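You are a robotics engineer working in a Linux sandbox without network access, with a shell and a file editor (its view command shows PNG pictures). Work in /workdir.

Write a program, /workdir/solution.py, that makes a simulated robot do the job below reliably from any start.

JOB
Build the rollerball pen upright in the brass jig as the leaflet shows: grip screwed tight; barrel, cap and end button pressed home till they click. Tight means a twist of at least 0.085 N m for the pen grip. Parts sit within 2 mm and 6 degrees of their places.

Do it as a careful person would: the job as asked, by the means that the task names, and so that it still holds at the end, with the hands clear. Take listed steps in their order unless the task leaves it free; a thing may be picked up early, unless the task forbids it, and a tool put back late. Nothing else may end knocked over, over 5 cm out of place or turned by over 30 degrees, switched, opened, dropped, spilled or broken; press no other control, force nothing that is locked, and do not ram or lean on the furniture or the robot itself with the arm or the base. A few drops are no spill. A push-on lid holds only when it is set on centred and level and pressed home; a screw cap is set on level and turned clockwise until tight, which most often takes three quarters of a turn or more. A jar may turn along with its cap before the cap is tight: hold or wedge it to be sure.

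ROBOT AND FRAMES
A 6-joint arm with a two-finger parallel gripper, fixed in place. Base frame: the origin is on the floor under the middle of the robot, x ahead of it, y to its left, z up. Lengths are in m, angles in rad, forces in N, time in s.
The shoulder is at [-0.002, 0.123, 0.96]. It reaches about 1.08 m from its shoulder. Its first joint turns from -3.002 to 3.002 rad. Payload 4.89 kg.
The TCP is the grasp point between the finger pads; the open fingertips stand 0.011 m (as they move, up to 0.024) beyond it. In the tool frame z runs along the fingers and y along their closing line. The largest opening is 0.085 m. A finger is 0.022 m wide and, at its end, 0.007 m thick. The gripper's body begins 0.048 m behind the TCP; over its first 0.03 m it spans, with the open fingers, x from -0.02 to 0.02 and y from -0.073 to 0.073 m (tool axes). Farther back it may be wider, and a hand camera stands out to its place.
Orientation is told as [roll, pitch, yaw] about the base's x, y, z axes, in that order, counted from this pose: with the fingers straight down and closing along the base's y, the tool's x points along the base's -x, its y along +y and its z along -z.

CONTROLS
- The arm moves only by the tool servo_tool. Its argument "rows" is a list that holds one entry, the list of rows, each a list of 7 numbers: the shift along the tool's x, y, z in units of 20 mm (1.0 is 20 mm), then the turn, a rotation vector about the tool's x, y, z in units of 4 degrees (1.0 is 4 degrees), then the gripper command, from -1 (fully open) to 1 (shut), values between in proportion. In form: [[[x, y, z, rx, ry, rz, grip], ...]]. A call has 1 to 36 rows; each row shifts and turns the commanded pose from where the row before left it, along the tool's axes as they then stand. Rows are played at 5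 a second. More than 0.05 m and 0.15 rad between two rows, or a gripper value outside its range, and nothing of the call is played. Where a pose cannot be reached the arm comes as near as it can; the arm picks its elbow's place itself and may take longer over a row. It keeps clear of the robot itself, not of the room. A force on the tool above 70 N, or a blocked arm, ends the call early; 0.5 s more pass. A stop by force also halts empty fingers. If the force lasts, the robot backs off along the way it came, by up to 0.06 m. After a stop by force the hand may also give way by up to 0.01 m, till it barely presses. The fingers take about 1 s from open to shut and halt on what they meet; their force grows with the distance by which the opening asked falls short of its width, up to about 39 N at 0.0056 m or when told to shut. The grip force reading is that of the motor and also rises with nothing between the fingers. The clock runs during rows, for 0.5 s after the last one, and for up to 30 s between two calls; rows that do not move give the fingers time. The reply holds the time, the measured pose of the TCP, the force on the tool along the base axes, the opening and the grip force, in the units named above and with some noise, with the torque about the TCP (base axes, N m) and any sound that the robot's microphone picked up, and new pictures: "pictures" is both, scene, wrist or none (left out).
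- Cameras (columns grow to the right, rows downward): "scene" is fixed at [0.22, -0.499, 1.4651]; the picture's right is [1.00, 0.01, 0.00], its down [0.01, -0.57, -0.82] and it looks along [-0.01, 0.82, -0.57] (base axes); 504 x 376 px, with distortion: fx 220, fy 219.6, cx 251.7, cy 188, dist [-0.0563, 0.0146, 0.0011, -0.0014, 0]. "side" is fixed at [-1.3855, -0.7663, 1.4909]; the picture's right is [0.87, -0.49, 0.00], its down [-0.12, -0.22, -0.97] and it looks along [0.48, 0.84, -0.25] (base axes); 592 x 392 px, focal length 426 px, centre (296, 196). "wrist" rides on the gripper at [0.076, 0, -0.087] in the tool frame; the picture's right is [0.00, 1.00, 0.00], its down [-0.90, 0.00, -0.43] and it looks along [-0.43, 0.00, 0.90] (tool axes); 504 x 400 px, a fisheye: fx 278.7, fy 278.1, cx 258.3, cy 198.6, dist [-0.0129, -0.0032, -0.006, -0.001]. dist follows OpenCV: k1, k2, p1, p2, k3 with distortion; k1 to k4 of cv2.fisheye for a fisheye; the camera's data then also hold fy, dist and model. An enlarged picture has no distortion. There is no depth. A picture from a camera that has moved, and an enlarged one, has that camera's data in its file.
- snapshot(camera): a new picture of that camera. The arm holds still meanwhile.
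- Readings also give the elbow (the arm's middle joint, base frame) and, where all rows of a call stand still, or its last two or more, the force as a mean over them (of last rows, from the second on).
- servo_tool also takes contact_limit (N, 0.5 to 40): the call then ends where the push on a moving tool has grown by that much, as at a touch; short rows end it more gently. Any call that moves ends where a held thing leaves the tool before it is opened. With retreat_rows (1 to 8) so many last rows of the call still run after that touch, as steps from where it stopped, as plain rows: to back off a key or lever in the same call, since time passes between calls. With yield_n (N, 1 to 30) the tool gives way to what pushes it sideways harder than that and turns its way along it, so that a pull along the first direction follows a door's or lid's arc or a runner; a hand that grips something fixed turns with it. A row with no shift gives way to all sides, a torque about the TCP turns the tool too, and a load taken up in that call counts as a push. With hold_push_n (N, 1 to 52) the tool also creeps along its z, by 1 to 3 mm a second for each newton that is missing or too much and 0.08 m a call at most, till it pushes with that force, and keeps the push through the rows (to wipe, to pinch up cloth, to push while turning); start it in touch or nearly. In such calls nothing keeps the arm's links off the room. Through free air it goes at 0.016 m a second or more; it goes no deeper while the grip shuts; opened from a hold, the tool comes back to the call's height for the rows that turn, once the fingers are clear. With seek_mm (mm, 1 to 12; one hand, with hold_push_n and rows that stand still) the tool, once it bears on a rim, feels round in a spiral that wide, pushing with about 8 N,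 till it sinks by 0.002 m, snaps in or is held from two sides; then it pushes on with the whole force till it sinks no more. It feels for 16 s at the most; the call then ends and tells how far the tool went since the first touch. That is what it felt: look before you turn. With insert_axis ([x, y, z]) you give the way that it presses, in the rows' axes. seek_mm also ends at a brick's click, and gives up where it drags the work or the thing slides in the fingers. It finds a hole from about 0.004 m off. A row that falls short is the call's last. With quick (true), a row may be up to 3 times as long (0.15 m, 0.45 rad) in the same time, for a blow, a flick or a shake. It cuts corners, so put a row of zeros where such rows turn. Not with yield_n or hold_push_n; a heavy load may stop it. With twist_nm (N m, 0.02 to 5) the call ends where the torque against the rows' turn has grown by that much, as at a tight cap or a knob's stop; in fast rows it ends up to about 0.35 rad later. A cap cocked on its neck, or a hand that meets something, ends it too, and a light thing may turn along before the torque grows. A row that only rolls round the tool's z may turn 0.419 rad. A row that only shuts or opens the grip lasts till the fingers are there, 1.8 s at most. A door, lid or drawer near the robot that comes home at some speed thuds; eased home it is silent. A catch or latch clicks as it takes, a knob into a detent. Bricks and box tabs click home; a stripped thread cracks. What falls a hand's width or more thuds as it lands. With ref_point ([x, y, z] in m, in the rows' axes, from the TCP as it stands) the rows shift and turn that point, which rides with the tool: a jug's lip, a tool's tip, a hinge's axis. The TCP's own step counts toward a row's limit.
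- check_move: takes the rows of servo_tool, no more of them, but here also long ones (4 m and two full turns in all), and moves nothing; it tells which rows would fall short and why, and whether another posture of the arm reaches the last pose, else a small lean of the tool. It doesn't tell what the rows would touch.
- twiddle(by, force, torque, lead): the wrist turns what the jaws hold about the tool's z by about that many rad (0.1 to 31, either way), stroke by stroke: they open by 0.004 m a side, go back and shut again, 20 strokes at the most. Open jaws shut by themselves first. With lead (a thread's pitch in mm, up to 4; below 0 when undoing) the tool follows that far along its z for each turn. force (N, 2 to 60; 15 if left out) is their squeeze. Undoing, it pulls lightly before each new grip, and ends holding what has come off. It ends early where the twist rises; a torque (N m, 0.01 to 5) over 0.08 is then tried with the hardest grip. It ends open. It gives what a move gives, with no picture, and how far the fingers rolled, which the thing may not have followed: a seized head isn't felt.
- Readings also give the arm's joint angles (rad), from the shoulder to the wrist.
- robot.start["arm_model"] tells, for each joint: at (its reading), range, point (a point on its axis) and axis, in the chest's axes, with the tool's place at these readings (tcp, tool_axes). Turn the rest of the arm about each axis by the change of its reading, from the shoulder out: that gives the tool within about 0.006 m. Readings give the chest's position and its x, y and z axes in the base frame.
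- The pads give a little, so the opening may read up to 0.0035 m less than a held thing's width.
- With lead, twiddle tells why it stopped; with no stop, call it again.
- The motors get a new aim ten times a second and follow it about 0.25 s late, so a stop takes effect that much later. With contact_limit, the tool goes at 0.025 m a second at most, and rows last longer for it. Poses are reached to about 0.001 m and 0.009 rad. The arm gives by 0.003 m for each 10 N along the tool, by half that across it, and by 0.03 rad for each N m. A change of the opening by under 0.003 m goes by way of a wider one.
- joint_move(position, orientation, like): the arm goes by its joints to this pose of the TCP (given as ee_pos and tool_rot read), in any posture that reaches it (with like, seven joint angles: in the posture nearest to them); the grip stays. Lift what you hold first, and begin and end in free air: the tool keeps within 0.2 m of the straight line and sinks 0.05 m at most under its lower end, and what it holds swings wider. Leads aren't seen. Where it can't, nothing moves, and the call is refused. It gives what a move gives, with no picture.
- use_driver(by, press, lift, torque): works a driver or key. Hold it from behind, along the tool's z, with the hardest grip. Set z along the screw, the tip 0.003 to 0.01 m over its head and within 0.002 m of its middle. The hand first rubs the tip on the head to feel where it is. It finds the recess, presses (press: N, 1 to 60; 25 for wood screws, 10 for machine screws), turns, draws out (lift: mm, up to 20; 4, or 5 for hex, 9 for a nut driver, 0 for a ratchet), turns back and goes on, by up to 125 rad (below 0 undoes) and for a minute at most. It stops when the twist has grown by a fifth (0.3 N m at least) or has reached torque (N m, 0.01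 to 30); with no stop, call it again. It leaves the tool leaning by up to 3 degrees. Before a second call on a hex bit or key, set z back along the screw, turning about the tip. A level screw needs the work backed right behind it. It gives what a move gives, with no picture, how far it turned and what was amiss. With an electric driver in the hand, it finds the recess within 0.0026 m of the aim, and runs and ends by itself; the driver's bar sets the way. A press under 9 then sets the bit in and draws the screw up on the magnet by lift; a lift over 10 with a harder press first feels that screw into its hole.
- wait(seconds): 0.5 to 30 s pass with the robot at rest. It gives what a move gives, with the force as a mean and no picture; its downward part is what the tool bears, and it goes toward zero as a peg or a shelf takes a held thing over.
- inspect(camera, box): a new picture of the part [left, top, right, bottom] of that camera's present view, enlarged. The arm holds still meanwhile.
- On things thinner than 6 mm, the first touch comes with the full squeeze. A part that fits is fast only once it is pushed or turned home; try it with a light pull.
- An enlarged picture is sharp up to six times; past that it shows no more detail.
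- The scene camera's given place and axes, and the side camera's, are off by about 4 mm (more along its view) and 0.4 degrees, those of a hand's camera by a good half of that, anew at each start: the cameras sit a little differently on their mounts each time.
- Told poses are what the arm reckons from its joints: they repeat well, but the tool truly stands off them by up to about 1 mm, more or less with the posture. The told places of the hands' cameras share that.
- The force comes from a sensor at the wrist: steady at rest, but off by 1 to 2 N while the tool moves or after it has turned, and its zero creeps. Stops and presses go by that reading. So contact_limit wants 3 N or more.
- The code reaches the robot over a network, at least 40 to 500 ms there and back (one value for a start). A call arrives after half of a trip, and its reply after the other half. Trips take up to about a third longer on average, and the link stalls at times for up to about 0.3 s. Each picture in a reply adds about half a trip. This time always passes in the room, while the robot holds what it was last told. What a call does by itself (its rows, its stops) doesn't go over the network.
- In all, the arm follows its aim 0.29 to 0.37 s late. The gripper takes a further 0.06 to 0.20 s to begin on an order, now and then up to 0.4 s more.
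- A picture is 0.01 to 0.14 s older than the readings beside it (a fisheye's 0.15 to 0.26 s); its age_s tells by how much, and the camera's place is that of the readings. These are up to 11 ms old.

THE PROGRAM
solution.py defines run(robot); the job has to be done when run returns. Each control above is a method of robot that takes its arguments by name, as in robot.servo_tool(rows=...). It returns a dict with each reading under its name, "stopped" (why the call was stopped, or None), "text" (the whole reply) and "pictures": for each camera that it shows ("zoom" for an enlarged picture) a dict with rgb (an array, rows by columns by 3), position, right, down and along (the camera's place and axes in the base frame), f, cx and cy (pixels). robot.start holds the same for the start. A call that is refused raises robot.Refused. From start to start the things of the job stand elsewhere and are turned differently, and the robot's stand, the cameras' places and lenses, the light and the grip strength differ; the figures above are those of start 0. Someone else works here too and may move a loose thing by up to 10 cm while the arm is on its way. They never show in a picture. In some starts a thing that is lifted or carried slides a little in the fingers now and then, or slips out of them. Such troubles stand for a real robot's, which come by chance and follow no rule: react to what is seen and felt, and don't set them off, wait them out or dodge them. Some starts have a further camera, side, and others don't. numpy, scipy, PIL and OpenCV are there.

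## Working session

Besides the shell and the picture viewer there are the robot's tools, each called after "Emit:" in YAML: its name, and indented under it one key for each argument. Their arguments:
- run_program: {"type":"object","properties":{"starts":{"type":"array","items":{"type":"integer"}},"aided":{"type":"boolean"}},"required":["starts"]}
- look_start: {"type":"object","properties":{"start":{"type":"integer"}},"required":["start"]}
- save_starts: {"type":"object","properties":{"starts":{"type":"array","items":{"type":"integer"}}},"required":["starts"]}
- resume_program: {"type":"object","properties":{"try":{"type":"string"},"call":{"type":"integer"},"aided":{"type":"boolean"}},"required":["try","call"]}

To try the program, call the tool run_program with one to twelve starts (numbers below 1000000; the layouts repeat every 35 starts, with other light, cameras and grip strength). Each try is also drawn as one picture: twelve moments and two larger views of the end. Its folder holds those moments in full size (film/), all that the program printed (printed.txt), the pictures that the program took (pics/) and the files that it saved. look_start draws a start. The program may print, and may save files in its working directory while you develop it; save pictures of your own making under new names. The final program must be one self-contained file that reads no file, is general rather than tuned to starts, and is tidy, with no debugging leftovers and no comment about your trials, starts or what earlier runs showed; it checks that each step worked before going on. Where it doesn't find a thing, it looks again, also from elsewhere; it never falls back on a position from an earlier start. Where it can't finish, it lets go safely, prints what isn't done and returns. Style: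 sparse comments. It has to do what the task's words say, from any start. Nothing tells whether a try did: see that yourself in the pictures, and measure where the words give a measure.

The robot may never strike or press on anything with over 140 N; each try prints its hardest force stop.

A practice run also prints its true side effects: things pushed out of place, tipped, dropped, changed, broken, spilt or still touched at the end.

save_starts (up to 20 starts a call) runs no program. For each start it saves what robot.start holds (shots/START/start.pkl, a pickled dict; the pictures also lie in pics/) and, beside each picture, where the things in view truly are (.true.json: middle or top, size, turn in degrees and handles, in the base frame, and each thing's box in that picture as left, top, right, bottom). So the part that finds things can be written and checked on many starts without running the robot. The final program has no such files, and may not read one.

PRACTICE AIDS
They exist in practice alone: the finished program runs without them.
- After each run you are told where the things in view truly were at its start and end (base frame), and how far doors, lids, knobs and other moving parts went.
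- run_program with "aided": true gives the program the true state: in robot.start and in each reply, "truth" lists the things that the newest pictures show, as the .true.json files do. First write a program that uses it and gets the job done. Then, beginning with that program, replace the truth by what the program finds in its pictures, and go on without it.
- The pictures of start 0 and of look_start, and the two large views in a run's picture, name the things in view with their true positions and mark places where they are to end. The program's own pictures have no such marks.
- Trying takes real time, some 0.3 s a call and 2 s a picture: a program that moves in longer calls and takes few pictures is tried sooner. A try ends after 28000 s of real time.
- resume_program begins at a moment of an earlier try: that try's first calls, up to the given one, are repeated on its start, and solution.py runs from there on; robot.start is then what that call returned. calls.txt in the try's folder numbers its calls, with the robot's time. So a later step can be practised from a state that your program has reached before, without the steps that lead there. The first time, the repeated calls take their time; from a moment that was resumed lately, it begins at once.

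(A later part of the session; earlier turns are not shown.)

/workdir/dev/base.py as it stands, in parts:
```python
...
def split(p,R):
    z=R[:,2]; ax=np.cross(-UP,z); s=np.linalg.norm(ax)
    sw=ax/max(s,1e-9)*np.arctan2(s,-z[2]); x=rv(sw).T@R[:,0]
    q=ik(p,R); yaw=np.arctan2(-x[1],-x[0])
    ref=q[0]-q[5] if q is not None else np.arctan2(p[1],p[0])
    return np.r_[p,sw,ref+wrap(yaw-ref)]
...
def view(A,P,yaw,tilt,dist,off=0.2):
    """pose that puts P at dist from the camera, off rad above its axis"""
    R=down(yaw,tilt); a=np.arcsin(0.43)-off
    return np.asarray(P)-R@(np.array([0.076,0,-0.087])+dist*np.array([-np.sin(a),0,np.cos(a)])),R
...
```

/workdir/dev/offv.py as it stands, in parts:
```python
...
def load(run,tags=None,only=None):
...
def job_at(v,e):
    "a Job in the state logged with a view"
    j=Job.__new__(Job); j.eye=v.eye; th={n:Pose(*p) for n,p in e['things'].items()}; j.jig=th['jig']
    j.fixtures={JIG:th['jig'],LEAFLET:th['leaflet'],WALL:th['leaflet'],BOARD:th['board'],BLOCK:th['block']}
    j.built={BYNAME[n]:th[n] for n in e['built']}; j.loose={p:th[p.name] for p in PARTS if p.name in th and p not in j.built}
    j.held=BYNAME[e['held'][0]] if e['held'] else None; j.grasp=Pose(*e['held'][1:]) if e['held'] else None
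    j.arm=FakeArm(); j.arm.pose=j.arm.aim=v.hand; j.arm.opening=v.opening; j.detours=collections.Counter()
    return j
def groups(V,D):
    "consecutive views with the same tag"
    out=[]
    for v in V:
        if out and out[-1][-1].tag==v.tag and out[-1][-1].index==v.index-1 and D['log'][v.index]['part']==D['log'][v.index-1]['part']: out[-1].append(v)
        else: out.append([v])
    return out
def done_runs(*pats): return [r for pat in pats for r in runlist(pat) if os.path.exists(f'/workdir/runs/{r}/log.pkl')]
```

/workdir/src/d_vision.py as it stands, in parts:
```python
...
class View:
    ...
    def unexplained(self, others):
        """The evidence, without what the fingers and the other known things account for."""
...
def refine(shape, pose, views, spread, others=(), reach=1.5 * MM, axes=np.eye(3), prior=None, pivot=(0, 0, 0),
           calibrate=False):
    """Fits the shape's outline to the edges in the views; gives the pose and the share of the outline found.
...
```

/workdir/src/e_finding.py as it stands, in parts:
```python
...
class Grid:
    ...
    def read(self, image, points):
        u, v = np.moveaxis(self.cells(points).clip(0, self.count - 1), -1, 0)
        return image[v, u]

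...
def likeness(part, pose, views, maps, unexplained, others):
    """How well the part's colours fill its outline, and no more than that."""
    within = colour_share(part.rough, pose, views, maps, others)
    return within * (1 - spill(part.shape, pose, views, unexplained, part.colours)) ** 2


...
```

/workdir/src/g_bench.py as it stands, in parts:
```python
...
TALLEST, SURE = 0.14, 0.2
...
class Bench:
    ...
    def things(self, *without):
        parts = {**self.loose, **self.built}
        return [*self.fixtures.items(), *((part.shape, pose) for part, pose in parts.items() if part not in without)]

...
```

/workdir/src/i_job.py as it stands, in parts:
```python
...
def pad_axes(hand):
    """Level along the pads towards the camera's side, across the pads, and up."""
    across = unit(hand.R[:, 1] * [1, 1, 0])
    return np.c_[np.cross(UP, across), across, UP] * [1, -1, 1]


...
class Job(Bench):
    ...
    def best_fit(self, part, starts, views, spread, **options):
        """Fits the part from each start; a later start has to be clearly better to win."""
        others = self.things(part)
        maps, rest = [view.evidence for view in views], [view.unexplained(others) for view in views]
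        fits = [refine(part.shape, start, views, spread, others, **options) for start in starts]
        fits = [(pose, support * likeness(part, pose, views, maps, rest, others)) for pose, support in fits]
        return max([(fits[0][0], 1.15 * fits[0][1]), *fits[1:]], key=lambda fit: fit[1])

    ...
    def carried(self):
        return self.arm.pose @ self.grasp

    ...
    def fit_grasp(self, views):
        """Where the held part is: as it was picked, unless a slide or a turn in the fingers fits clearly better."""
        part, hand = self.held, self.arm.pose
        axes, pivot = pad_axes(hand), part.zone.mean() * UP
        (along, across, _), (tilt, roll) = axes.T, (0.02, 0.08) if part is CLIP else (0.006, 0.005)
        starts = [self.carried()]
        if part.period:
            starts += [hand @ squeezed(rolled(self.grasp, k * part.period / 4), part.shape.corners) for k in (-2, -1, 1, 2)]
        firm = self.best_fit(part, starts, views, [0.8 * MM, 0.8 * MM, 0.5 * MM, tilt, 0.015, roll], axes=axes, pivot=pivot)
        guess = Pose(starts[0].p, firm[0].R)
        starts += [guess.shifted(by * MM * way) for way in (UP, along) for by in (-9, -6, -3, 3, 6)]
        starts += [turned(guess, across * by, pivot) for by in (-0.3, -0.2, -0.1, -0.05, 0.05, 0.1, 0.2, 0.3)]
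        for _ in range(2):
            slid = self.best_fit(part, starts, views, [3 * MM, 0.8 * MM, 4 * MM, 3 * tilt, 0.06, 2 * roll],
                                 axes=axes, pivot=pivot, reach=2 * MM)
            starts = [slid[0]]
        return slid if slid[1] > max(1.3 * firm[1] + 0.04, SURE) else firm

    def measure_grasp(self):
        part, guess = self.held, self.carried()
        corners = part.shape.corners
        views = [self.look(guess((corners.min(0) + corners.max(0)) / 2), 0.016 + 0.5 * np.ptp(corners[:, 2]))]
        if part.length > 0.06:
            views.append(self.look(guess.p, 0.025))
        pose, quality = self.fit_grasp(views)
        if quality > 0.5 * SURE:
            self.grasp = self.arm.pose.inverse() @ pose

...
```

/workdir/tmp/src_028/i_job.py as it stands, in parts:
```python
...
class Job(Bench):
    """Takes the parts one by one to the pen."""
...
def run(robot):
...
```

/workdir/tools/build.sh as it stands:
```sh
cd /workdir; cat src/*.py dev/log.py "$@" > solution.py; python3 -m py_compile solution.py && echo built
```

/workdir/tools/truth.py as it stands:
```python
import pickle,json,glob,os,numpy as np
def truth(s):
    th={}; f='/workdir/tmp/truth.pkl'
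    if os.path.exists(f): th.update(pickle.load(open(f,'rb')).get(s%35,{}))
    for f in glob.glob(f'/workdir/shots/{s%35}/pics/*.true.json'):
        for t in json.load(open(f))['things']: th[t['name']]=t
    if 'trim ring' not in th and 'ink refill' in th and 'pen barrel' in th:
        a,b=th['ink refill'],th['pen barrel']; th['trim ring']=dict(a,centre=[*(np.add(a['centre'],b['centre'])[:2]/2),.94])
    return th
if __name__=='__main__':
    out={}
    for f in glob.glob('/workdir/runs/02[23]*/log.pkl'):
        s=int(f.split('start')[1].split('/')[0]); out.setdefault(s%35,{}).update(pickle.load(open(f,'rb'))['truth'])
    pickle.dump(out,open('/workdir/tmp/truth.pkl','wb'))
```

```bash
cd /workdir && cat src/d_vision.py; cat tools/rep.py; cat dev/r30.py
```

```text
# ---------------------------------------------------------------- seeing

WOOD_RGB = np.array([205.0, 175.0, 115.0])
ROUNDS = (1.0, 0.7, 0.5, 0.35, 0.25, 0.15)
FULL, LOG_STEP = 100, 1e-4    # evidence and log brightness are stored as whole numbers


def blur(image, sigma):
    return cv2.GaussianBlur(np.float32(image), (0, 0), sigma)


def presence(evidence, colours):
    """A picture (0 to 1) of where one of the colours is."""
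    return evidence[colours].max(0).clip(min=0) / np.float32(FULL)


class Eye:
    """The wrist camera: its told mount, the error of that mount, and its colour cast."""

    def __init__(self, picture, hand):
        self.centre, self.focal = np.array([picture["cx"], picture["cy"]]), picture["f"]
        self.size = np.array(picture["rgb"].shape[1::-1])
        self.mount = hand.inverse() @ camera_pose(picture)
        self.error = np.zeros(6)
        self.gain = np.ones(3)

    def box(self, hand, point, radius):
        """The part of the fisheye picture that shows a ball about the point."""
        q = (hand @ self.mount).local(point)
        middle = self.centre + self.focal * np.arctan2(np.hypot(q[0], q[1]), q[2]) * unit(q[:2])
        half = np.clip(self.focal * radius / np.linalg.norm(q), self.size[0] / 12, self.size[1] / 2)
        middle = middle.clip(half, self.size - half)
        return [*(middle - half), *(middle + half)]

    def balance(self, view):
        """Takes the colour cast from a view that shows mostly the table."""
        pixels = blur(view.rgb, 0.8).reshape(-1, 3)
        warm = pixels[(pixels[:, 0] > 1.15 * pixels[:, 2]) & (pixels[:, 0] < 245)]
        low, high = np.percentile(warm.sum(1), [40, 80])
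        self.gain = WOOD_RGB / np.median(warm[(warm.sum(1) >= low) & (warm.sum(1) <= high)], 0)


def camera_pose(picture):
    u, _, v = np.linalg.svd(np.c_[picture["right"], picture["down"], picture["along"]])
    return Pose(picture["position"], u @ v)


class View:
    """An enlarged picture, with the evidence that each pixel gives for or against each colour."""

    def __init__(self, picture, hand, opening, eye):
        self.hand, self.opening, self.eye = hand, opening, eye
        self.mount = hand.inverse() @ camera_pose(picture)
        self.focal, self.centre = picture["f"], np.array([picture["cx"], picture["cy"]])
        self.rgb = picture["rgb"]
        self.size = np.array(self.rgb.shape[1::-1])
        self.classify()

    def classify(self):
        raw = blur(self.rgb, 0.8)
        rgb = raw * np.float32(self.eye.gain)
        logs = np.float32(np.log(rgb * (210 / max(np.percentile(rgb[::4, ::4, 0], 85), 60.0)) + 10))
        self.logs = np.uint16(logs.clip(max=6.5) / LOG_STEP)
        r, g, b = cv2.split(logs)
        light, red, yellow = r - np.log(220), r - g, g - b
        margins = np.empty((8, *r.shape), np.float32)
        margins[BRASS] = (yellow - 0.8 * red - 0.40) / 0.08
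        margins[RED] = np.minimum(np.interp(red - yellow, (-0.17, -0.08, 0.1, 0.22), (-1, 0.3, 0.4, 1)), (red - 0.23) / 0.06)
        margins[WALNUT] = np.minimum((red - 0.55 * yellow - 0.06) / 0.04, (0.16 - red + yellow) / 0.08)
        grey = np.minimum((-0.1 - light).clip(min=0) / 0.3, (0.26 - red - yellow) / 0.1)
        margins[BLACK] = np.maximum(np.min([(-1.0 - light) / 0.25, (0.29 - red) / 0.06, (0.56 - yellow) / 0.08], 0), grey)
        margins[WHITE] = np.minimum((light + 0.7) / 0.1, (0.34 - red - yellow) / 0.1)
        margins[BLUE] = np.minimum((-0.04 - red - yellow) / 0.15, np.minimum(b - 4.2, -0.3 - light) / 0.2)
        margins[WOOD] = -np.max(margins[[BRASS, RED, WALNUT, BLACK, WHITE]], 0)
        shade = cv2.morphologyEx(light, cv2.MORPH_BLACKHAT, np.ones((81, 81), np.uint8))
        margins[STEEL] = np.minimum((shade - 0.12) / 0.1, np.minimum(-margins[BRASS], (0.16 - red + yellow) / 0.08))
        glare = (raw[..., :2].min(2) > 248) | ((light > -0.15) & (red + yellow < 0.2))
        mirroring = glare | (light < -1.6)
        margins[BRASS][mirroring] = margins[BRASS][mirroring].clip(min=0)
        self.evidence = np.int8(margins.clip(-1, 1) * FULL)

    @property
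    def camera(self):
        return self.hand @ Pose(self.mount.p + self.eye.error[:3], turn(self.eye.error[3:]) @ self.mount.R)

    def project(self, points):
        q = self.camera.local(points)
        return q[..., :2] / q[..., 2:].clip(min=0.01) * self.focal + self.centre

    def ray(self, pixel):
        return unit(self.camera.R @ np.r_[(pixel - self.centre) / self.focal, 1])

    def holds(self, pixels, border=0):
        return np.all((pixels >= border) & (pixels <= self.size - 1 - border), -1)

    def scale(self, point):
        """Pixels to a metre at the point."""
        return self.focal / max(0.05, self.camera.local(point)[2])

    def sample(self, maps, colours, pixels):
        u, v = np.moveaxis(pixels.round().clip(0, self.size - 1).astype(int), -1, 0)
        return maps[colours, v, u] / FULL * self.holds(pixels)

    def hidden(self, points, others):
        mask = np.zeros(len(points), bool)
        for shape, pose in [(hand_shape(self.opening), self.hand), *others]:
            mask |= shape.hides(pose.local(self.camera.p), pose.local(points))
        return mask

    def silhouette(self, solids, margin):
        """The pixels that convex solids cover, widened by so many pixels."""
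        mask = np.zeros(self.size[::-1], np.uint8)
        for corners in solids:
            if self.camera.local(corners)[:, 2].min() > 0.02:
                hull = cv2.convexHull(self.project(corners).round().astype(np.int32))
                cv2.fillConvexPoly(mask, hull, 1)
                cv2.polylines(mask, [hull], True, 1, 2 * int(margin) + 1)
        return mask > 0

    def unexplained(self, others):
        """The evidence, without what the fingers and the other known things account for."""
        maps = self.evidence.copy()
        pieces = [(pose(corners), colour) for shape, pose in [(hand_shape(self.opening), self.hand), *others]
                  for corners, _, colour in shape.pieces]
        for colour, layers in ((WHITE, range(8)), (BRASS, [BRASS]), (RED, [RED]), (BLACK, [BLACK, BLUE]), (WALNUT, [RED])):
            mask = self.silhouette([corners for corners, own in pieces if own == colour], 2)
            for layer in layers:
                own = maps[layer][mask]
                maps[layer][mask] = ((own - 0.4 * FULL) / 0.6).clip(min=-FULL) if colour == WALNUT else own.clip(max=0)
        return maps

    def flat(self, image, points):
        """The image at a raster of points, and which of them it shows."""
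        pixels = self.project(points).astype(np.float32)
        return cv2.remap(image, pixels, None, cv2.INTER_LINEAR, borderMode=cv2.BORDER_REPLICATE), self.holds(pixels, 3)

    def edge_offsets(self, pixels, normals, colours, width):
        """For each outline point: how far along its normal the likeliest edge lies, and its weight."""
        steps = np.arange(-int(2.5 * width) - 4, int(2.5 * width) + 5)
        lines = (pixels[:, None] + steps[:, None] * normals[:, None]).astype(np.float32)
        along = (normals[:, None, ::-1] * [1.5, -1.5]).astype(np.float32)
        profile = np.mean([cv2.remap(self.logs, lines + k * along, None, cv2.INTER_LINEAR, borderMode=cv2.BORDER_REPLICATE)
                           for k in (-1, 0, 1)], 0) * LOG_STEP
        change = profile[:, 2:] - profile[:, :-2]
        grey = change.mean(2)
        strength = (grey ** 2 + 6 * np.sum((change - grey[..., None]) ** 2, 2))[:, 1:-1]
        slope = np.linalg.norm(np.exp(profile[:, 2:]) - np.exp(profile[:, :-2]), axis=2)
        a, b, c = slope[:, :-2], slope[:, 1:-1], slope[:, 2:]
        offsets = steps[2:-2] + (0.5 * (a - c) / np.minimum(a - 2 * b + c, -1e-6)).clip(-0.5, 0.5)
        inside = self.sample(self.evidence, colours[:, None], lines[:, :-4])
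        faint = np.where(np.isin(colours, (WOOD, STEEL)), 0.05, 0.12)[:, None]
        weights = (b > a) * (b >= c) * strength / (strength + faint ** 2) * (0.6 + 0.4 * inside)
        weights = weights * np.exp(-0.5 * (offsets / width) ** 2) * ((colours != WOOD)[:, None] | (grey[:, 1:-1] < 0))
        best = np.arange(len(pixels)), weights.argmax(1)
        return offsets[best], weights[best]


def agreement(shape, places, turns, views, maps, shown=itertools.repeat(1)):
    """For many poses: the area on which the views show the shape's colours, less the area on which they don't."""
    points = shape.skin[:, :3] @ turns.transpose(0, 2, 1) + places[:, None]
    score, area = np.zeros(len(places)), np.zeros(len(places))
    for view, evidence, mask in zip(views, maps, shown):
        if view.holds(view.project(places), -np.abs(shape.skin[:, :3]).max() * view.scale(places[0])).any():
            sight = np.einsum("hi,hij->hj", unit(view.camera.p - places), turns)
            pixels = view.project(points)
            facing = (sight @ shape.skin[:, 3:6].T).clip(min=0) * (shape.skin[:, 6] * mask) * view.holds(pixels)
            score += np.sum(facing * view.sample(evidence, shape.skin[:, 7].astype(int), pixels), 1)
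            area += facing.sum(1)
    return score, area


def in_sight(shape, pose, views, others):
    """For each view: which points of the skin are not covered."""
    points = pose(shape.skin[:, :3] + 0.6 * MM * shape.skin[:, 3:6])
    return [~view.hidden(points, [(shape, pose), *others]) for view in views]


def colour_share(shape, pose, views, maps, others=()):
    score, area = agreement(shape, pose.p[None], pose.R[None], views, maps, in_sight(shape, pose, views, others))
    return max(0, score[0] / (area[0] + 1e-9))


def spill(shape, pose, views, maps, colours):
    """How much of these colours lies just outside the shape's outline."""
    solids, bands = [pose(piece[0]) for piece in shape.pieces], [np.zeros(1)]
    for view, evidence in zip(views, maps):
        inner, outer = (view.silhouette(solids, 1 + margin * view.scale(pose.p)) for margin in (0.6 * MM, 3 * MM))
        bands.append(presence(evidence[:, outer & ~inner], colours))
    return np.mean(np.concatenate(bands) > 0.6)


def climb(shape, pose, views, maps, spread, others=(), axes=np.eye(3), count=120):
    """Improves the colour agreement by random steps within the spread (3 shifts, 3 turns, along the axes)."""
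    chance = np.random.default_rng(0)
    middle = shape.skin[:, :3].mean(0)
    for index, size in enumerate(ROUNDS):
        if index % 3 == 0:
            shown = in_sight(shape, pose, views, others)
        steps = chance.normal(size=(count, 6)) * spread * size * (chance.random((count, 6)) < 0.6)
        steps[0] = 0
        turns = Rotation.from_rotvec(steps[:, 3:] @ axes.T).as_matrix() @ pose.R
        places = pose(middle) + steps[:, :3] @ axes.T - turns @ middle
        score = agreement(shape, places, turns, views, maps, shown)[0]
        pose = Pose(places[score.argmax()], turns[score.argmax()])
    return pose, score.max()


def refine(shape, pose, views, spread, others=(), reach=1.5 * MM, axes=np.eye(3), prior=None, pivot=(0, 0, 0),
           calibrate=False):
    """Fits the shape's outline to the edges in the views; gives the pose and the share of the outline found.

    The unknowns are the pose (within its spread), the error of the camera's mount and a widening of the outline.
    """
    prior, eye = prior or pose, views[0].eye
    spread = np.r_[spread, np.repeat([2 * MM, 0.004], 3) * calibrate, 0.15 * MM] + 1e-7
    support = 0.0
    for index, size in enumerate((1, 1, 0.7, 0.5, 0.35, 0.25, 0.15, 0, 0)):
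        if index % 3 == 0:
            outlines = []
            for view in views:
                outline = shape.outline(pose.local(view.camera.p))
                seen = view.holds(view.project(pose(outline[0])), 3)
                seen[seen] = ~view.hidden(pose(outline[0][seen]), others)
                if seen.sum() > 5:
                    outlines.append((view, *(a[seen] for a in outline)))
            if not outlines:
                return pose, 0.0
        off = np.r_[(pose(pivot) - prior(pivot)) @ axes, turn_vector(pose.R @ prior.R.T) @ axes, eye.error * calibrate, 0]
        matrix, vector, found = np.diag(spread ** -2), -off / spread ** 2, []
        for view, points, across, colours in outlines:
            points, camera = pose(points), view.camera
            pixels = view.project(points)
            normals = unit(view.project(points + 1e-4 * across @ pose.R.T) - pixels)
            scale = view.scale(points.mean(0))
            width = max(1.3, scale * max(0.25 * MM, reach * size))
            offsets, weights = view.edge_offsets(pixels, normals, colours, width)
            q = camera.local(points)
            pull = np.c_[normals, -np.sum(normals * q[:, :2], 1) / q[:, 2]] * view.focal / q[:, 2:] @ camera.R.T
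            rows = np.c_[pull @ axes, np.cross(points - pose(pivot), pull) @ axes,
                         -pull @ view.hand.R, -np.cross(points - camera.p, pull) @ view.hand.R, np.full(len(q), scale)]
            trust = weights * min(1, 60 / len(points)) / width ** 2
            matrix, vector = matrix + rows.T @ (rows * trust[:, None]), vector + rows.T @ (trust * offsets)
            found.append(weights)
        step = np.linalg.solve(matrix, vector)
        R = turn(axes @ step[3:6]) @ pose.R
        pose = Pose(pose(pivot) + axes @ step[:3] - R @ pivot, R)
        eye.error = eye.error + step[6:12] * calibrate
        support = np.concatenate(found).mean()
    return pose, support
"""short report of runs: python3 tools/rep.py 027"""
import sys,glob,re,os
for d in sorted(glob.glob(f'/workdir/runs/{sys.argv[1]}*'),key=lambda d:(d.split('/')[-1][:3],int(d.split('start')[1]))):
    if not os.path.exists(d+'/say.txt'): continue
    L=open(d+'/say.txt').read().split('\n'); s=int(d.split('start')[1]); out=[]; part='survey'; hops={}; odd=[]
    for l in L:
        t=l.partition('] ')[2].strip(); at=l.partition(']')[0][1:]
        if t.startswith('=='): part=t[3:].split()[-1]
        if re.match(r'descend [\d.]+ 3.5 met',t): hops[part]=hops.get(part,0)+1
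        m=re.match(r'fit (\w+) q ([\d.]+) moved \[(.*?)\]',t)
        if m:
            mv=max(abs(float(x)) for x in m[3].split())
            if float(m[2])<0.2 or (mv>2.5 and not (m[1]=='see_on_pen' and part=='grip' and mv<4.5)): odd.append(f'{at} {part}: {t[:150]}')
        if ('RAISED' in t and t.split()[0] not in ('mount',)) or t.startswith(('!!','feel_in False','press_on 35','put_down')) or (t.startswith('*') and 'snap' not in t and 'torque asked' not in t) or 'Traceback' in l or 'Error' in l:
            odd.append(f'{at} {part}: {t[:170] or l[:170]}')
    end=[l for l in L if 'end cpu' in l]
    pr=open(d+'/printed.txt').read() if os.path.exists(d+'/printed.txt') else ''
    print(f"## {os.path.basename(d)} (L{s%35}) {'FAIL' if 'Not done' in pr or 'Error' in pr else 'ok'} {end[0] if end else ''} blocks {hops} turns {sum('] ' in l and l.endswith(' turn_clip') for l in L)}")
    n=int(sys.argv[2]) if len(sys.argv)>2 else 8
    for o in odd[:n]: print('   ',re.sub(r' +',' ',o))
    if len(odd)>n: print('    ...',len(odd)-n,'more')
def run(robot):
    np.set_printoptions(precision=2, suppress=True)
    arm = Arm(robot); arm.asked = 0.0
    log = open('say.txt', 'w')
    def show(tag, r=None):
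        m = arm.aim.inverse() @ arm.pose
        print(tag, 'pose', (arm.pose.p - P0.p) * 1e3, np.degrees(turn_vector(arm.pose.R @ P0.R.T)), 'p-aim', (arm.pose.p - arm.aim.p) * 1e3, last.get('contact_force'), file=log, flush=True)
    last = {}
    note = arm.note
    def note2(r): last.clear(); last.update(r); return note(r)
    arm.note = note2
    P0 = arm.pose
    arm.move(arm.aim.shifted(UP * 0.002 + X * -0.0015), arm.aim.shifted(X * -0.0015)); show('start')
    for i in range(4):
        arm.descend(0.008, 3.5); show('touch')
        if i == 0: print(last['stopped'], file=log)
        arm.rise(0.003); show(' up')
    arm.descend(0.008, 3.5); rim = arm.pose.p[2]; show('touch')
    arm.rise(0.003); show(' up')
    base = Pose([*arm.aim.p[:2], rim], arm.aim.R); rng = np.random.default_rng(1)
    for i in range(10):
        s = np.r_[rng.uniform(-0.8, 0.3), rng.uniform(-1, 1), 0] * MM
        above = Pose([*arm.aim.p[:2], rim + 2 * MM], base.R); goal = base.shifted(s)
        st = arm.play([above] * 2 + [goal.shifted(3.5 * MM * UP)] * 2 + [goal.shifted(0.5 * MM * UP)] + [goal.shifted(-1.5 * MM * UP)] * 3, contact_limit=10)
        show(f'dab {s * 1e3} {st} t {last["t"]}')
```

```bash
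cd /workdir && bash tools/build.sh && cat tmp/h5.py && ls runs | tail -20
```

```text
built
import sys
exec(open('/workdir/dev/off.py').read()); exec(open('/workdir/dev/offv.py').read())
name=sys.argv[1]; pats=sys.argv[2].split(',')
def one(run):
    V,D=load(run,tags=['measure_grasp']); out=[]; lastpick=None
    for g in groups(V,D):
        e=D['log'][g[0].index]
        if not e['held'] or e['held'][0]!=name: continue
        if D['log'][g[0].index-1]['tag']!='approach': continue
        j=job_at(g[0],e); part=j.held
        pose,q=j.fit_grasp(g)
        im=draw(g[-1],[(part.shape,pose)],crop=(pose(part.zone.mean()*UP*(part.length<0.05)-0.008*UP*(part is CLIP)),0.024))
        cv2.putText(im,f"{run[9:]} {q:.2f}",(4,20),cv2.FONT_HERSHEY_SIMPLEX,.7,(0,255,0),2)
        d=(pose.p-j.carried().p)@pad_axes(j.arm.pose)*1e3
        out.append((im,f"{run[4:]} v{g[0].index+1} q {q:.2f} moved {d} {perr(part,pose,g[0].truth.get(TN[name]))}"))
    return out
with Pool(2) as P: R=sum(P.map(one,done_runs(*pats)),[])
for r in R: print(r[1])
montage([r[0] for r in R],cols=6,size=250)
026_start3
027_start0
027_start1
027_start12
027_start2
027_start20
027_start22
027_start24
027_start30
027_start32
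027_start7
028_start140
028_start142
028_start145
028_start152
028_start154
028_start160
028_start164
028_start172
029_start152
```

View /workdir/tmp/m.png

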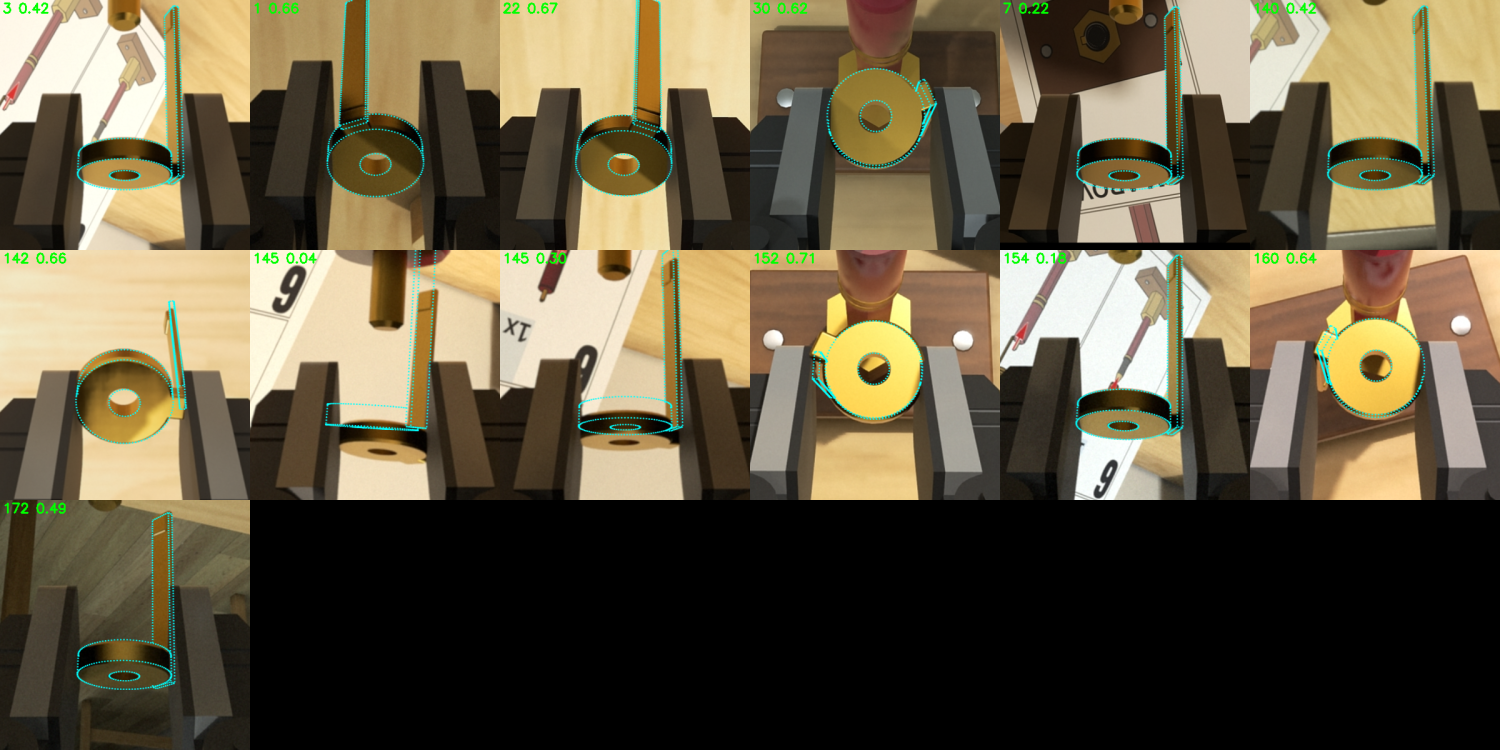

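```bash
cd /workdir && cat dev/off.py dev/offv.py && cat > tmp/h6.py <<'E'
import sys
exec(open('/workdir/dev/off.py').read()); exec(open('/workdir/dev/offv.py').read())
pats=sys.argv[1].split(',')
def bf(self, part, starts, views, spread, **options):
    others = self.things(part)
    maps, rest = [view.evidence for view in views], [view.unexplained(others) for view in views]
    fits = [refine(part.shape, start, views, spread, others, **options) for start in starts]
    fits = [(pose, support * likeness(part, pose, views, maps, rest, others), support) for pose, support in fits]
    b=max([(fits[0][0], 1.15 * fits[0][1], fits[0][2]), *fits[1:]], key=lambda fit: fit[1])
    REC.append(b); return b[:2]
Job.best_fit=bf
REC=[]
def one(run):
    V,D=load(run,tags=['measure_grasp']); out=[]
    for g in groups(V,D):
        e=D['log'][g[0].index]
        if not e['held']: continue
        if D['log'][g[0].index-1]['tag']!='approach': continue
        j=job_at(g[0],e); part=j.held; REC.clear()
        pose,q=j.fit_grasp(g)
        f,s=REC[0],REC[-1]
        d=lambda p:((p.p-j.carried().p)@pad_axes(j.arm.pose)*1e3).round(1)
        out.append(f"{part.name:10s} {run[4:]:9s} v{g[0].index+1} firm q {f[1]:.2f} s {f[2]:.2f} {d(f[0])} slid q {s[1]:.2f} s {s[2]:.2f} {d(s[0])} {'SLID' if pose is s[0] else ''}")
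    return out
with Pool(2) as P: R=sum(P.map(one,done_runs(*pats)),[])
for r in sorted(R): print(r)
E
export OMP_NUM_THREADS=1 OPENBLAS_NUM_THREADS=1; time python3 tmp/h6.py '028*' 
```

```text
# offline helpers
import sys,os,glob,pickle,time; sys.path.insert(0,'/workdir/tools')
for f in sorted(glob.glob('/workdir/src/*.py')): exec(compile(open(f).read(),f,'exec'))
from truth import truth
np.set_printoptions(precision=2,suppress=True,linewidth=160)
def data(run):
    d=f'/workdir/runs/{run}/'
    D=pickle.load(open(d+'log.pkl','rb')) if os.path.exists(d+'log.pkl') else dict(truth={})
    if os.path.exists(d+'views.pkl'):
        D['log']=[]
        with open(d+'views.pkl','rb') as f:
            while f.peek(1): D['log'].append(pickle.load(f))
        D.update(cp=D['log'][0]['cp'],cR=D['log'][0]['cR'])
    return D
STARTS=[35,36,37,39,42,47,55,57,59,61,63,65]
def alltruth(s,D):
    T=truth(s); T.update(D['truth']); return T
def montage(ims,out='/workdir/tmp/m.png',cols=4,size=378):
    M=np.zeros(((len(ims)+cols-1)//cols*size,cols*size,3),np.uint8)
    for k,i in enumerate(ims):
        if i.ndim==2: i=np.dstack([i]*3)
        s=size/max(i.shape[:2]); i=cv2.resize(np.clip(i,0,255).astype(np.uint8),None,fx=s,fy=s,interpolation=cv2.INTER_AREA if s<1 else cv2.INTER_LINEAR)[:size,:size]
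        M[k//cols*size:k//cols*size+i.shape[0],k%cols*size:k%cols*size+i.shape[1]]=i[...,::-1]
    cv2.imwrite(out,M)
def views(run,balance=('side',1),error=None):
    D=data(run); e=D['log'][0]; w=D['wrist']
    eye=Eye(w,Pose()); eye.mount=Pose(D['cp'],D['cR'])
    if error is not None: eye.error=np.array(error)*1e-3
    V=[]
    for e in D['log']:
        if e['pic'].get('model')=='fisheye': continue
        v=View(e['pic'],Pose(e['p'],e['R']),e['w'],eye); v.tag=e['tag']; V.append(v)
    if balance:
        eye.balance([v for v in V if v.tag==balance[0]][balance[1]])
        for v in V: v.classify()
    return V
def draw(v,items,col=(0,255,255),crop=None):
    im=v.rgb.copy(); k=1.0; o=np.zeros(2)
    if crop is not None:
        c=v.project(crop[0]); h=crop[1]*v.scale(crop[0]); k=200/h; o=c-h
        im=cv2.warpAffine(im,np.array([[k,0,-o[0]*k],[0,k,-o[1]*k]]),(400,400))
    for sh,pose in items:
        P=sh.outline(pose.local(v.camera.p))[0]
        for u in (v.project(pose(P))-o)*k:
            if abs(u).max()<2000: cv2.circle(im,(int(u[0]*16),int(u[1]*16)),10,col,-1,cv2.LINE_AA,4)
    return im
SH={p.name:p.shape for p in PARTS}; SH.update(jig=JIG,leaflet=LEAFLET,board=BOARD,block=BLOCK)
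def load(run,tags=None,only=None):
    D=data(run); eye=Eye(D['log'][0]['pic'],Pose()); eye.mount=Pose(D['cp'],D['cR']); eye.error=D['log'][-1]['error']; eye.gain=D['log'][-1]['gain']; V=[]
    for i,e in enumerate(D['log']):
        if tags and e['tag'] not in tags: continue
        if only is not None and i not in only: continue
        v=View(e['pic'],Pose(e['p'],e['R']),e['w'],eye); v.tag=e['tag']; v.index=i; v.part=e.get('part'); v.truth={t['name']:t for t in e['truth'] or []}
        v.things={n:Pose(*p) for n,p in e['things'].items()}
        if e['held']: v.things[e['held'][0]]=v.hand@Pose(*e['held'][1:])
        V.append(v)
    return V,D
def overlay(v,things=None,crop=None): return draw(v,[(SH[n],p) for n,p in (things or v.things).items()],crop=crop)
TN={'barrel':'pen barrel','refill':'ink refill','trim ring':'trim ring','grip':'pen grip','cap':'pen cap','clip':'pocket clip','end button':'end button'}
def bench(V,fix):
    b=Bench.__new__(Bench); b.eye=V[0].eye; b.jig=fix['jig']; b.fixtures={JIG:fix['jig'],LEAFLET:fix['leaflet'],WALL:fix['leaflet']}
    if 'board' in fix: b.fixtures[BOARD]=fix['board']
    if 'block' in fix: b.fixtures[BLOCK]=fix['block']
    b.loose={}; b.built={}; b.held=None; b.surveyed=True
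    return b
def perr(part,pose,t):
    "error of the bounding box middle against truth (mm), tilt found, tilt true"
    if pose is None or t is None: return None
    c=pose((part.shape.corners.min(0)+part.shape.corners.max(0))/2)
    return ((c-t['centre'])*1e3).round(1), round(np.degrees(np.arccos(pose.axis[2].clip(-1,1)))), t['tilt']
from multiprocessing import Pool
cv2.setNumThreads(1)
def fixtures(run): return {n:Pose(*p) for n,p in pickle.load(open('/workdir/tmp/fix2.pkl','rb'))[run].items()}
def runtruth(run,D):
    T=truth(int(run.split('start')[1])); T.update(D['truth']); return T
def runlist(pat): return [os.path.basename(r) for r in sorted(glob.glob('/workdir/runs/'+pat)) if not r.endswith('start72')]

BYNAME={p.name:p for p in PARTS}
class FakeArm: pass
def job_at(v,e):
    "a Job in the state logged with a view"
    j=Job.__new__(Job); j.eye=v.eye; th={n:Pose(*p) for n,p in e['things'].items()}; j.jig=th['jig']
    j.fixtures={JIG:th['jig'],LEAFLET:th['leaflet'],WALL:th['leaflet'],BOARD:th['board'],BLOCK:th['block']}
    j.built={BYNAME[n]:th[n] for n in e['built']}; j.loose={p:th[p.name] for p in PARTS if p.name in th and p not in j.built}
    j.held=BYNAME[e['held'][0]] if e['held'] else None; j.grasp=Pose(*e['held'][1:]) if e['held'] else None
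    j.arm=FakeArm(); j.arm.pose=j.arm.aim=v.hand; j.arm.opening=v.opening; j.detours=collections.Counter()
    return j
def groups(V,D):
    "consecutive views with the same tag"
    out=[]
    for v in V:
        if out and out[-1][-1].tag==v.tag and out[-1][-1].index==v.index-1 and D['log'][v.index]['part']==D['log'][v.index-1]['part']: out[-1].append(v)
        else: out.append([v])
    return out
def done_runs(*pats): return [r for pat in pats for r in runlist(pat) if os.path.exists(f'/workdir/runs/{r}/log.pkl')]
barrel     start140  v40 firm q 0.85 s 0.75 [ 0.7 -0.5  0.5] slid q 0.87 s 0.77 [ 0.9 -0.4  1.6] 
barrel     start142  v40 firm q 0.86 s 0.76 [ 0.5 -0.2  0.2] slid q 0.86 s 0.76 [0.7 0.7 0.6] 
barrel     start145  v40 firm q 0.83 s 0.77 [-0.3 -1.   0.2] slid q 0.85 s 0.79 [-0. -1.  1.] 
barrel     start152  v40 firm q 0.55 s 0.65 [-0.4 -0.4  0.3] slid q 0.56 s 0.66 [-0.3 -0.4  0.5] 
barrel     start154  v40 firm q 0.49 s 0.59 [-1.2 -0.3  0.2] slid q 0.50 s 0.61 [-1.1 -0.4  0.5] 
barrel     start160  v49 firm q 0.53 s 0.68 [-0.4  1.   0. ] slid q 0.53 s 0.68 [-0.6  1.  -0.5] 
barrel     start164  v40 firm q 0.22 s 0.48 [-0.4  0.2 -0.2] slid q 0.32 s 0.57 [-0.3 -0.2 -0.4] 
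barrel     start172  v40 firm q 0.46 s 0.61 [-0.7  0.1  0.2] slid q 0.46 s 0.61 [-0.7  0.2  0.4] 
cap        start140  v68 firm q 0.15 s 0.33 [ 0.6 -0.3 -0.1] slid q 0.23 s 0.35 [-2.3  0.  -4.4] 
cap        start142  v65 firm q 0.16 s 0.34 [-0.2  0.5 -0.1] slid q 0.17 s 0.35 [-1.6  0.1 -3.2] 
cap        start145  v68 firm q 0.07 s 0.32 [-0.5  0.8  0.1] slid q 0.11 s 0.28 [-3.6  0.4 -5.4] 
cap        start152  v67 firm q 0.26 s 0.37 [-0.3  0.7  0.2] slid q 0.25 s 0.35 [-0.9  0.5 -1.9] 
cap        start154  v65 firm q 0.14 s 0.34 [-0.6  0.8  0.2] slid q 0.16 s 0.31 [-2.8  0.7 -4.1] 
cap        start160  v74 firm q 0.13 s 0.35 [-0.4  0.4  0.1] slid q 0.17 s 0.33 [-2.3  0.1 -3.5] 
cap        start172  v65 firm q 0.11 s 0.32 [-0.1 -0.3  0.1] slid q 0.12 s 0.33 [ 0.5  0.1 -1.9] 
clip       start140  v76 firm q 0.42 s 0.68 [-0.6 -0.4  0.4] slid q 0.51 s 0.69 [-1.4 -0.4  0.1] 
clip       start142  v70 firm q 0.66 s 0.62 [0.  0.3 0.4] slid q 0.61 s 0.62 [2.1 0.4 3.7] 
clip       start145  v76 firm q 0.04 s 0.24 [ 0.  -0.8  0.9] slid q 0.13 s 0.36 [4.9 0.8 0.9] 
clip       start145  v86 firm q 0.18 s 0.59 [ 0.2  0.9 -0.4] slid q 0.30 s 0.52 [-2.5  0.7 -4. ] SLID
clip       start152  v73 firm q 0.71 s 0.66 [-1.5  0.2  0.1] slid q 0.86 s 0.75 [-1.4  0.1  2.4] 
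clip       start154  v73 firm q 0.18 s 0.58 [-0.3  0.8  0.4] slid q 0.14 s 0.63 [-6.4  0.5 -1.6] 
clip       start160  v80 firm q 0.64 s 0.67 [-1.2  0.6 -0.2] slid q 0.79 s 0.69 [-1.2  0.7 -1. ] 
clip       start172  v73 firm q 0.49 s 0.64 [-0.1 -1.7  0.5] slid q 0.65 s 0.70 [-2.2 -1.5 -0.2] 
end button start140  v87 firm q 0.56 s 0.51 [-0.7 -0.5  0.5] slid q 0.68 s 0.63 [ 1.2 -0.5  2.3] 
end button start142  v80 firm q 0.55 s 0.51 [-0.2  1.   0.2] slid q 0.62 s 0.57 [0.4 0.9 0.7] 
end button start145  v106 firm q 0.67 s 0.61 [-0.3  0.8  0.2] slid q 0.71 s 0.63 [0.5 0.8 1. ] 
end button start152  v89 firm q 0.68 s 0.61 [ 0.4  0.4 -0.8] slid q 0.68 s 0.60 [ 1.8  0.6 -0.7] 
end button start154  v87 firm q 0.69 s 0.65 [0.1 1.4 0.1] slid q 0.73 s 0.68 [1.3 1.2 1. ] 
end button start160  v91 firm q 0.79 s 0.68 [ 0.3  0.6 -0.3] slid q 0.83 s 0.72 [1.9 0.7 0.7] 
end button start172  v81 firm q 0.71 s 0.62 [-0.   0.2  0.2] slid q 0.73 s 0.64 [0.9 0.  1.3] 
grip       start140  v60 firm q 0.64 s 0.69 [ 0.  -1.   0.3] slid q 0.66 s 0.73 [ 0.9 -0.9  1.6] 
grip       start142  v57 firm q 0.66 s 0.73 [0.  1.  0.2] slid q 0.67 s 0.74 [0.7 1.  1.2] 
grip       start145  v60 firm q 0.53 s 0.64 [0.1 0.8 0. ] slid q 0.55 s 0.67 [0.1 0.9 0.1] 
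grip       start152  v59 firm q 0.58 s 0.64 [0.3 0.4 0.4] slid q 0.64 s 0.73 [1.8 0.4 2.8] 
grip       start154  v57 firm q 0.62 s 0.69 [-0.4  0.6  0.4] slid q 0.62 s 0.71 [0.3 0.7 1.5] 
grip       start160  v66 firm q 0.52 s 0.63 [ 0.3 -0.   0. ] slid q 0.52 s 0.63 [ 0.5 -0.1  0.3] 
grip       start172  v57 firm q 0.64 s 0.72 [-0.3 -0.   0.3] slid q 0.64 s 0.74 [ 0.2 -0.   1. ] 
refill     start140  v46 firm q 0.46 s 0.75 [ 0.2 -0.8  0. ] slid q 0.47 s 0.75 [ 0.  -0.8 -0.5] 
refill     start142  v46 firm q 0.36 s 0.67 [-1.6  0.5  0.3] slid q 0.36 s 0.68 [-2.   0.5 -0.6] 
refill     start145  v46 firm q 0.42 s 0.72 [-0.   0.4  0. ] slid q 0.43 s 0.73 [-0.1  0.4 -0.2] 
refill     start152  v46 firm q 0.45 s 0.78 [0.6 0.3 0.1] slid q 0.45 s 0.78 [0.6 0.3 0. ] 
refill     start154  v46 firm q 0.43 s 0.73 [0.  0.4 0.1] slid q 0.45 s 0.73 [-0.3  0.3 -0.8] 
refill     start160  v55 firm q 0.42 s 0.74 [-0.1  0.   0. ] slid q 0.43 s 0.74 [-0.5  0.  -1. ] 
refill     start172  v46 firm q 0.57 s 0.76 [-0.3  0.6  0.1] slid q 0.58 s 0.76 [-0.7  0.6 -1.1] 
trim ring  start140  v52 firm q 0.83 s 0.74 [ 0.4 -0.7  0.2] slid q 0.85 s 0.75 [ 0.5 -0.7  0.3] 
trim ring  start142  v52 firm q 0.63 s 0.65 [-1.   1.   0.5] slid q 0.63 s 0.66 [-1.   1.   0.5] 
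trim ring  start145  v52 firm q 0.75 s 0.69 [-0.4  0.8  0.3] slid q 0.77 s 0.70 [-1.1  0.8 -0.5] 
trim ring  start152  v52 firm q 0.86 s 0.75 [-0.4 -0.2  0.5] slid q 0.87 s 0.76 [ 0.1 -0.2  1.4] 
trim ring  start154  v52 firm q 0.74 s 0.69 [0.3 1.  0.3] slid q 0.76 s 0.71 [-0.4  1.1 -0.5] 
trim ring  start160  v61 firm q 0.73 s 0.68 [-0.5  0.3  0.5] slid q 0.80 s 0.72 [-0.7  0.3  0.3] 
trim ring  start172  v52 firm q 0.79 s 0.72 [-0.8 -0.1  0.4] slid q 0.83 s 0.74 [-1.3 -0.1 -0.2] 
real	0m43.449s
user	1m16.394s
sys	0m0.567s
```

```bash
cd /workdir && export OMP_NUM_THREADS=1 OPENBLAS_NUM_THREADS=1; sed -i 's/,0.024))/,float(os.environ.get("CR",0.024))))/' tmp/h5.py; CR=0.035 python3 tmp/h5.py cap '028*'; python3 - <<'E'
import cv2
m=cv2.imread('/workdir/tmp/m.png'); print(m.shape)
E
sed -i 's/cols=6,size=250/cols=4,size=380/' tmp/h5.py;  CR=0.035 python3 tmp/h5.py cap '028*' >/dev/null
```

```text
start140 v68 q 0.15 moved [ 0.57 -0.26 -0.08] (array([-0.7,  1.3, -0.7]), 0, 0)
start142 v65 q 0.16 moved [-0.15  0.52 -0.1 ] (array([ 0.5, -1. , -0.2]), 0, 0)
start145 v68 q 0.07 moved [-0.54  0.8   0.12] (array([ 0.9, -0.9, -1. ]), 0, 0)
start152 v67 q 0.26 moved [-0.3   0.66  0.2 ] (array([ 0. ,  0.2, -1.2]), 0, 0)
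start154 v65 q 0.14 moved [-0.58  0.76  0.18] (array([ 1.8,  0.2, -1.3]), 0, 0)
start160 v74 q 0.13 moved [-0.39  0.4   0.06] (array([-0. , -1.1, -0.5]), 0, 0)
start172 v65 q 0.11 moved [-0.06 -0.34  0.06] (array([-1. ,  0.2, -0.9]), 1, 1)
(500, 1500, 3)
```

View /workdir/tmp/m.png

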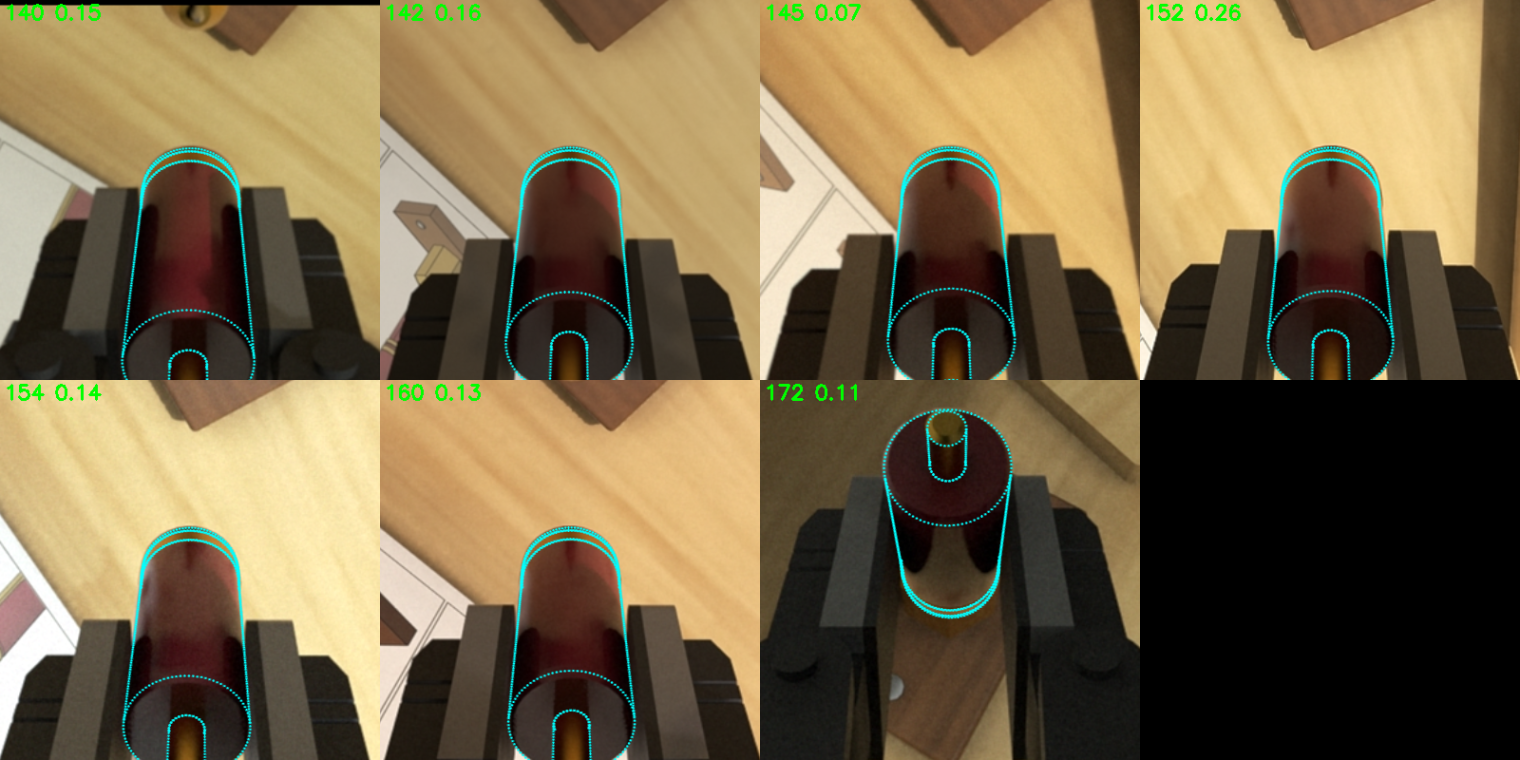

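```bash
cd /workdir && python3 - <<'E'
import re
p='src/i_job.py'; s=open(p).read()
s=s.replace('''        fits = [(pose, support * likeness(part, pose, views, maps, rest, others)) for pose, support in fits]
''','''        gloss = 0.4 if part is self.held else 0.0    # a held part mirrors the fingers, so its colours count less
        fits = [(pose, support * (gloss + (1 - gloss) * likeness(part, pose, views, maps, rest, others)))
                for pose, support in fits]
''')
s=s.replace('''        return slid if slid[1] > max(1.3 * firm[1] + 0.04, SURE) else firm''','''        return slid if slid[1] > 1.2 * firm[1] + 0.04 else firm''')
s=s.replace('''        pose, quality = self.fit_grasp(views)
        if quality > 0.5 * SURE:''','''        pose, quality = self.fit_grasp(views)
        if quality > 0.8 * SURE:''')
open(p,'w').write(s)
E
sed -i 's/support \* likeness(part, pose, views, maps, rest, others), support)/support * (.4+.6*likeness(part, pose, views, maps, rest, others)), support)/' tmp/h6.py
export OMP_NUM_THREADS=1 OPENBLAS_NUM_THREADS=1; python3 tmp/h6.py '028*,027*' | awk '/SLID/ || /^cap/ || /^clip/'; bash tools/build.sh
```

```text
barrel     start164  v40 firm q 0.33 s 0.48 [-0.4  0.2 -0.2] slid q 0.46 s 0.58 [-0.2 -0.2 -0.2] SLID
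cap        start1    v65 firm q 0.28 s 0.37 [-0.1  0.9  0. ] slid q 0.27 s 0.35 [-0.7  0.8 -1.1] 
cap        start140  v68 firm q 0.24 s 0.33 [ 0.6 -0.3 -0.1] slid q 0.26 s 0.35 [ 0.7 -0.2  0.2] 
cap        start142  v65 firm q 0.25 s 0.34 [-0.2  0.5 -0.1] slid q 0.26 s 0.35 [-1.6  0.1 -3.2] 
cap        start145  v68 firm q 0.19 s 0.32 [-0.5  0.8  0.1] slid q 0.20 s 0.33 [-0.8  0.7 -0.3] 
cap        start152  v67 firm q 0.33 s 0.37 [-0.3  0.7  0.2] slid q 0.31 s 0.35 [-0.9  0.5 -1.9] 
cap        start154  v65 firm q 0.24 s 0.34 [-0.6  0.8  0.2] slid q 0.23 s 0.32 [-1.4  0.7 -1.7] 
cap        start160  v74 firm q 0.24 s 0.35 [-0.4  0.4  0.1] slid q 0.24 s 0.35 [-0.9  0.3 -0.9] 
cap        start172  v65 firm q 0.21 s 0.32 [-0.1 -0.3  0.1] slid q 0.22 s 0.33 [ 0.5  0.1 -1.9] 
cap        start22   v65 firm q 0.33 s 0.42 [ 0.5 -0.5 -0.2] slid q 0.33 s 0.42 [-0.  -0.4 -1.1] 
cap        start30   v69 firm q 0.26 s 0.35 [-0.2  0.8 -0. ] slid q 0.24 s 0.32 [-1.   0.7 -1.8] 
cap        start7    v65 firm q 0.43 s 0.43 [-0.4  0.6 -0.1] slid q 0.42 s 0.42 [-1.1  0.7 -1.4] 
clip       start1    v70 firm q 0.69 s 0.72 [-0.9  0.9  0.5] slid q 0.79 s 0.72 [-0.6  0.9  0.8] 
clip       start140  v76 firm q 0.53 s 0.68 [-0.6 -0.4  0.4] slid q 0.62 s 0.69 [-1.4 -0.4  0.1] 
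clip       start142  v70 firm q 0.68 s 0.62 [0.  0.3 0.4] slid q 0.65 s 0.62 [2.1 0.4 3.7] 
clip       start145  v76 firm q 0.12 s 0.24 [ 0.  -0.8  0.9] slid q 0.23 s 0.36 [4.3 0.6 3.4] SLID
clip       start145  v86 firm q 0.34 s 0.59 [ 0.2  0.9 -0.4] slid q 0.42 s 0.62 [-0.5  0.9 -0.6] 
clip       start152  v73 firm q 0.73 s 0.66 [-1.5  0.2  0.1] slid q 0.86 s 0.75 [-1.4  0.1  2.4] 
clip       start154  v73 firm q 0.34 s 0.58 [-0.3  0.8  0.4] slid q 0.34 s 0.60 [-0.2  0.8  0.4] 
clip       start160  v80 firm q 0.65 s 0.67 [-1.2  0.6 -0.2] slid q 0.79 s 0.69 [-1.2  0.7 -1. ] 
clip       start172  v73 firm q 0.55 s 0.64 [-0.1 -1.7  0.5] slid q 0.71 s 0.70 [-2.2 -1.5 -0.2] SLID
clip       start22   v76 firm q 0.69 s 0.71 [ 0.3 -0.7 -0.3] slid q 0.80 s 0.73 [-0.3 -0.9 -1. ] 
clip       start30   v74 firm q 0.63 s 0.57 [0.7 1.  0.1] slid q 0.81 s 0.70 [1.1 0.7 0.8] SLID
clip       start7    v73 firm q 0.35 s 0.55 [ 0.4  0.1 -0.4] slid q 0.42 s 0.56 [-0.4  0.1 -0.8] 
built
```

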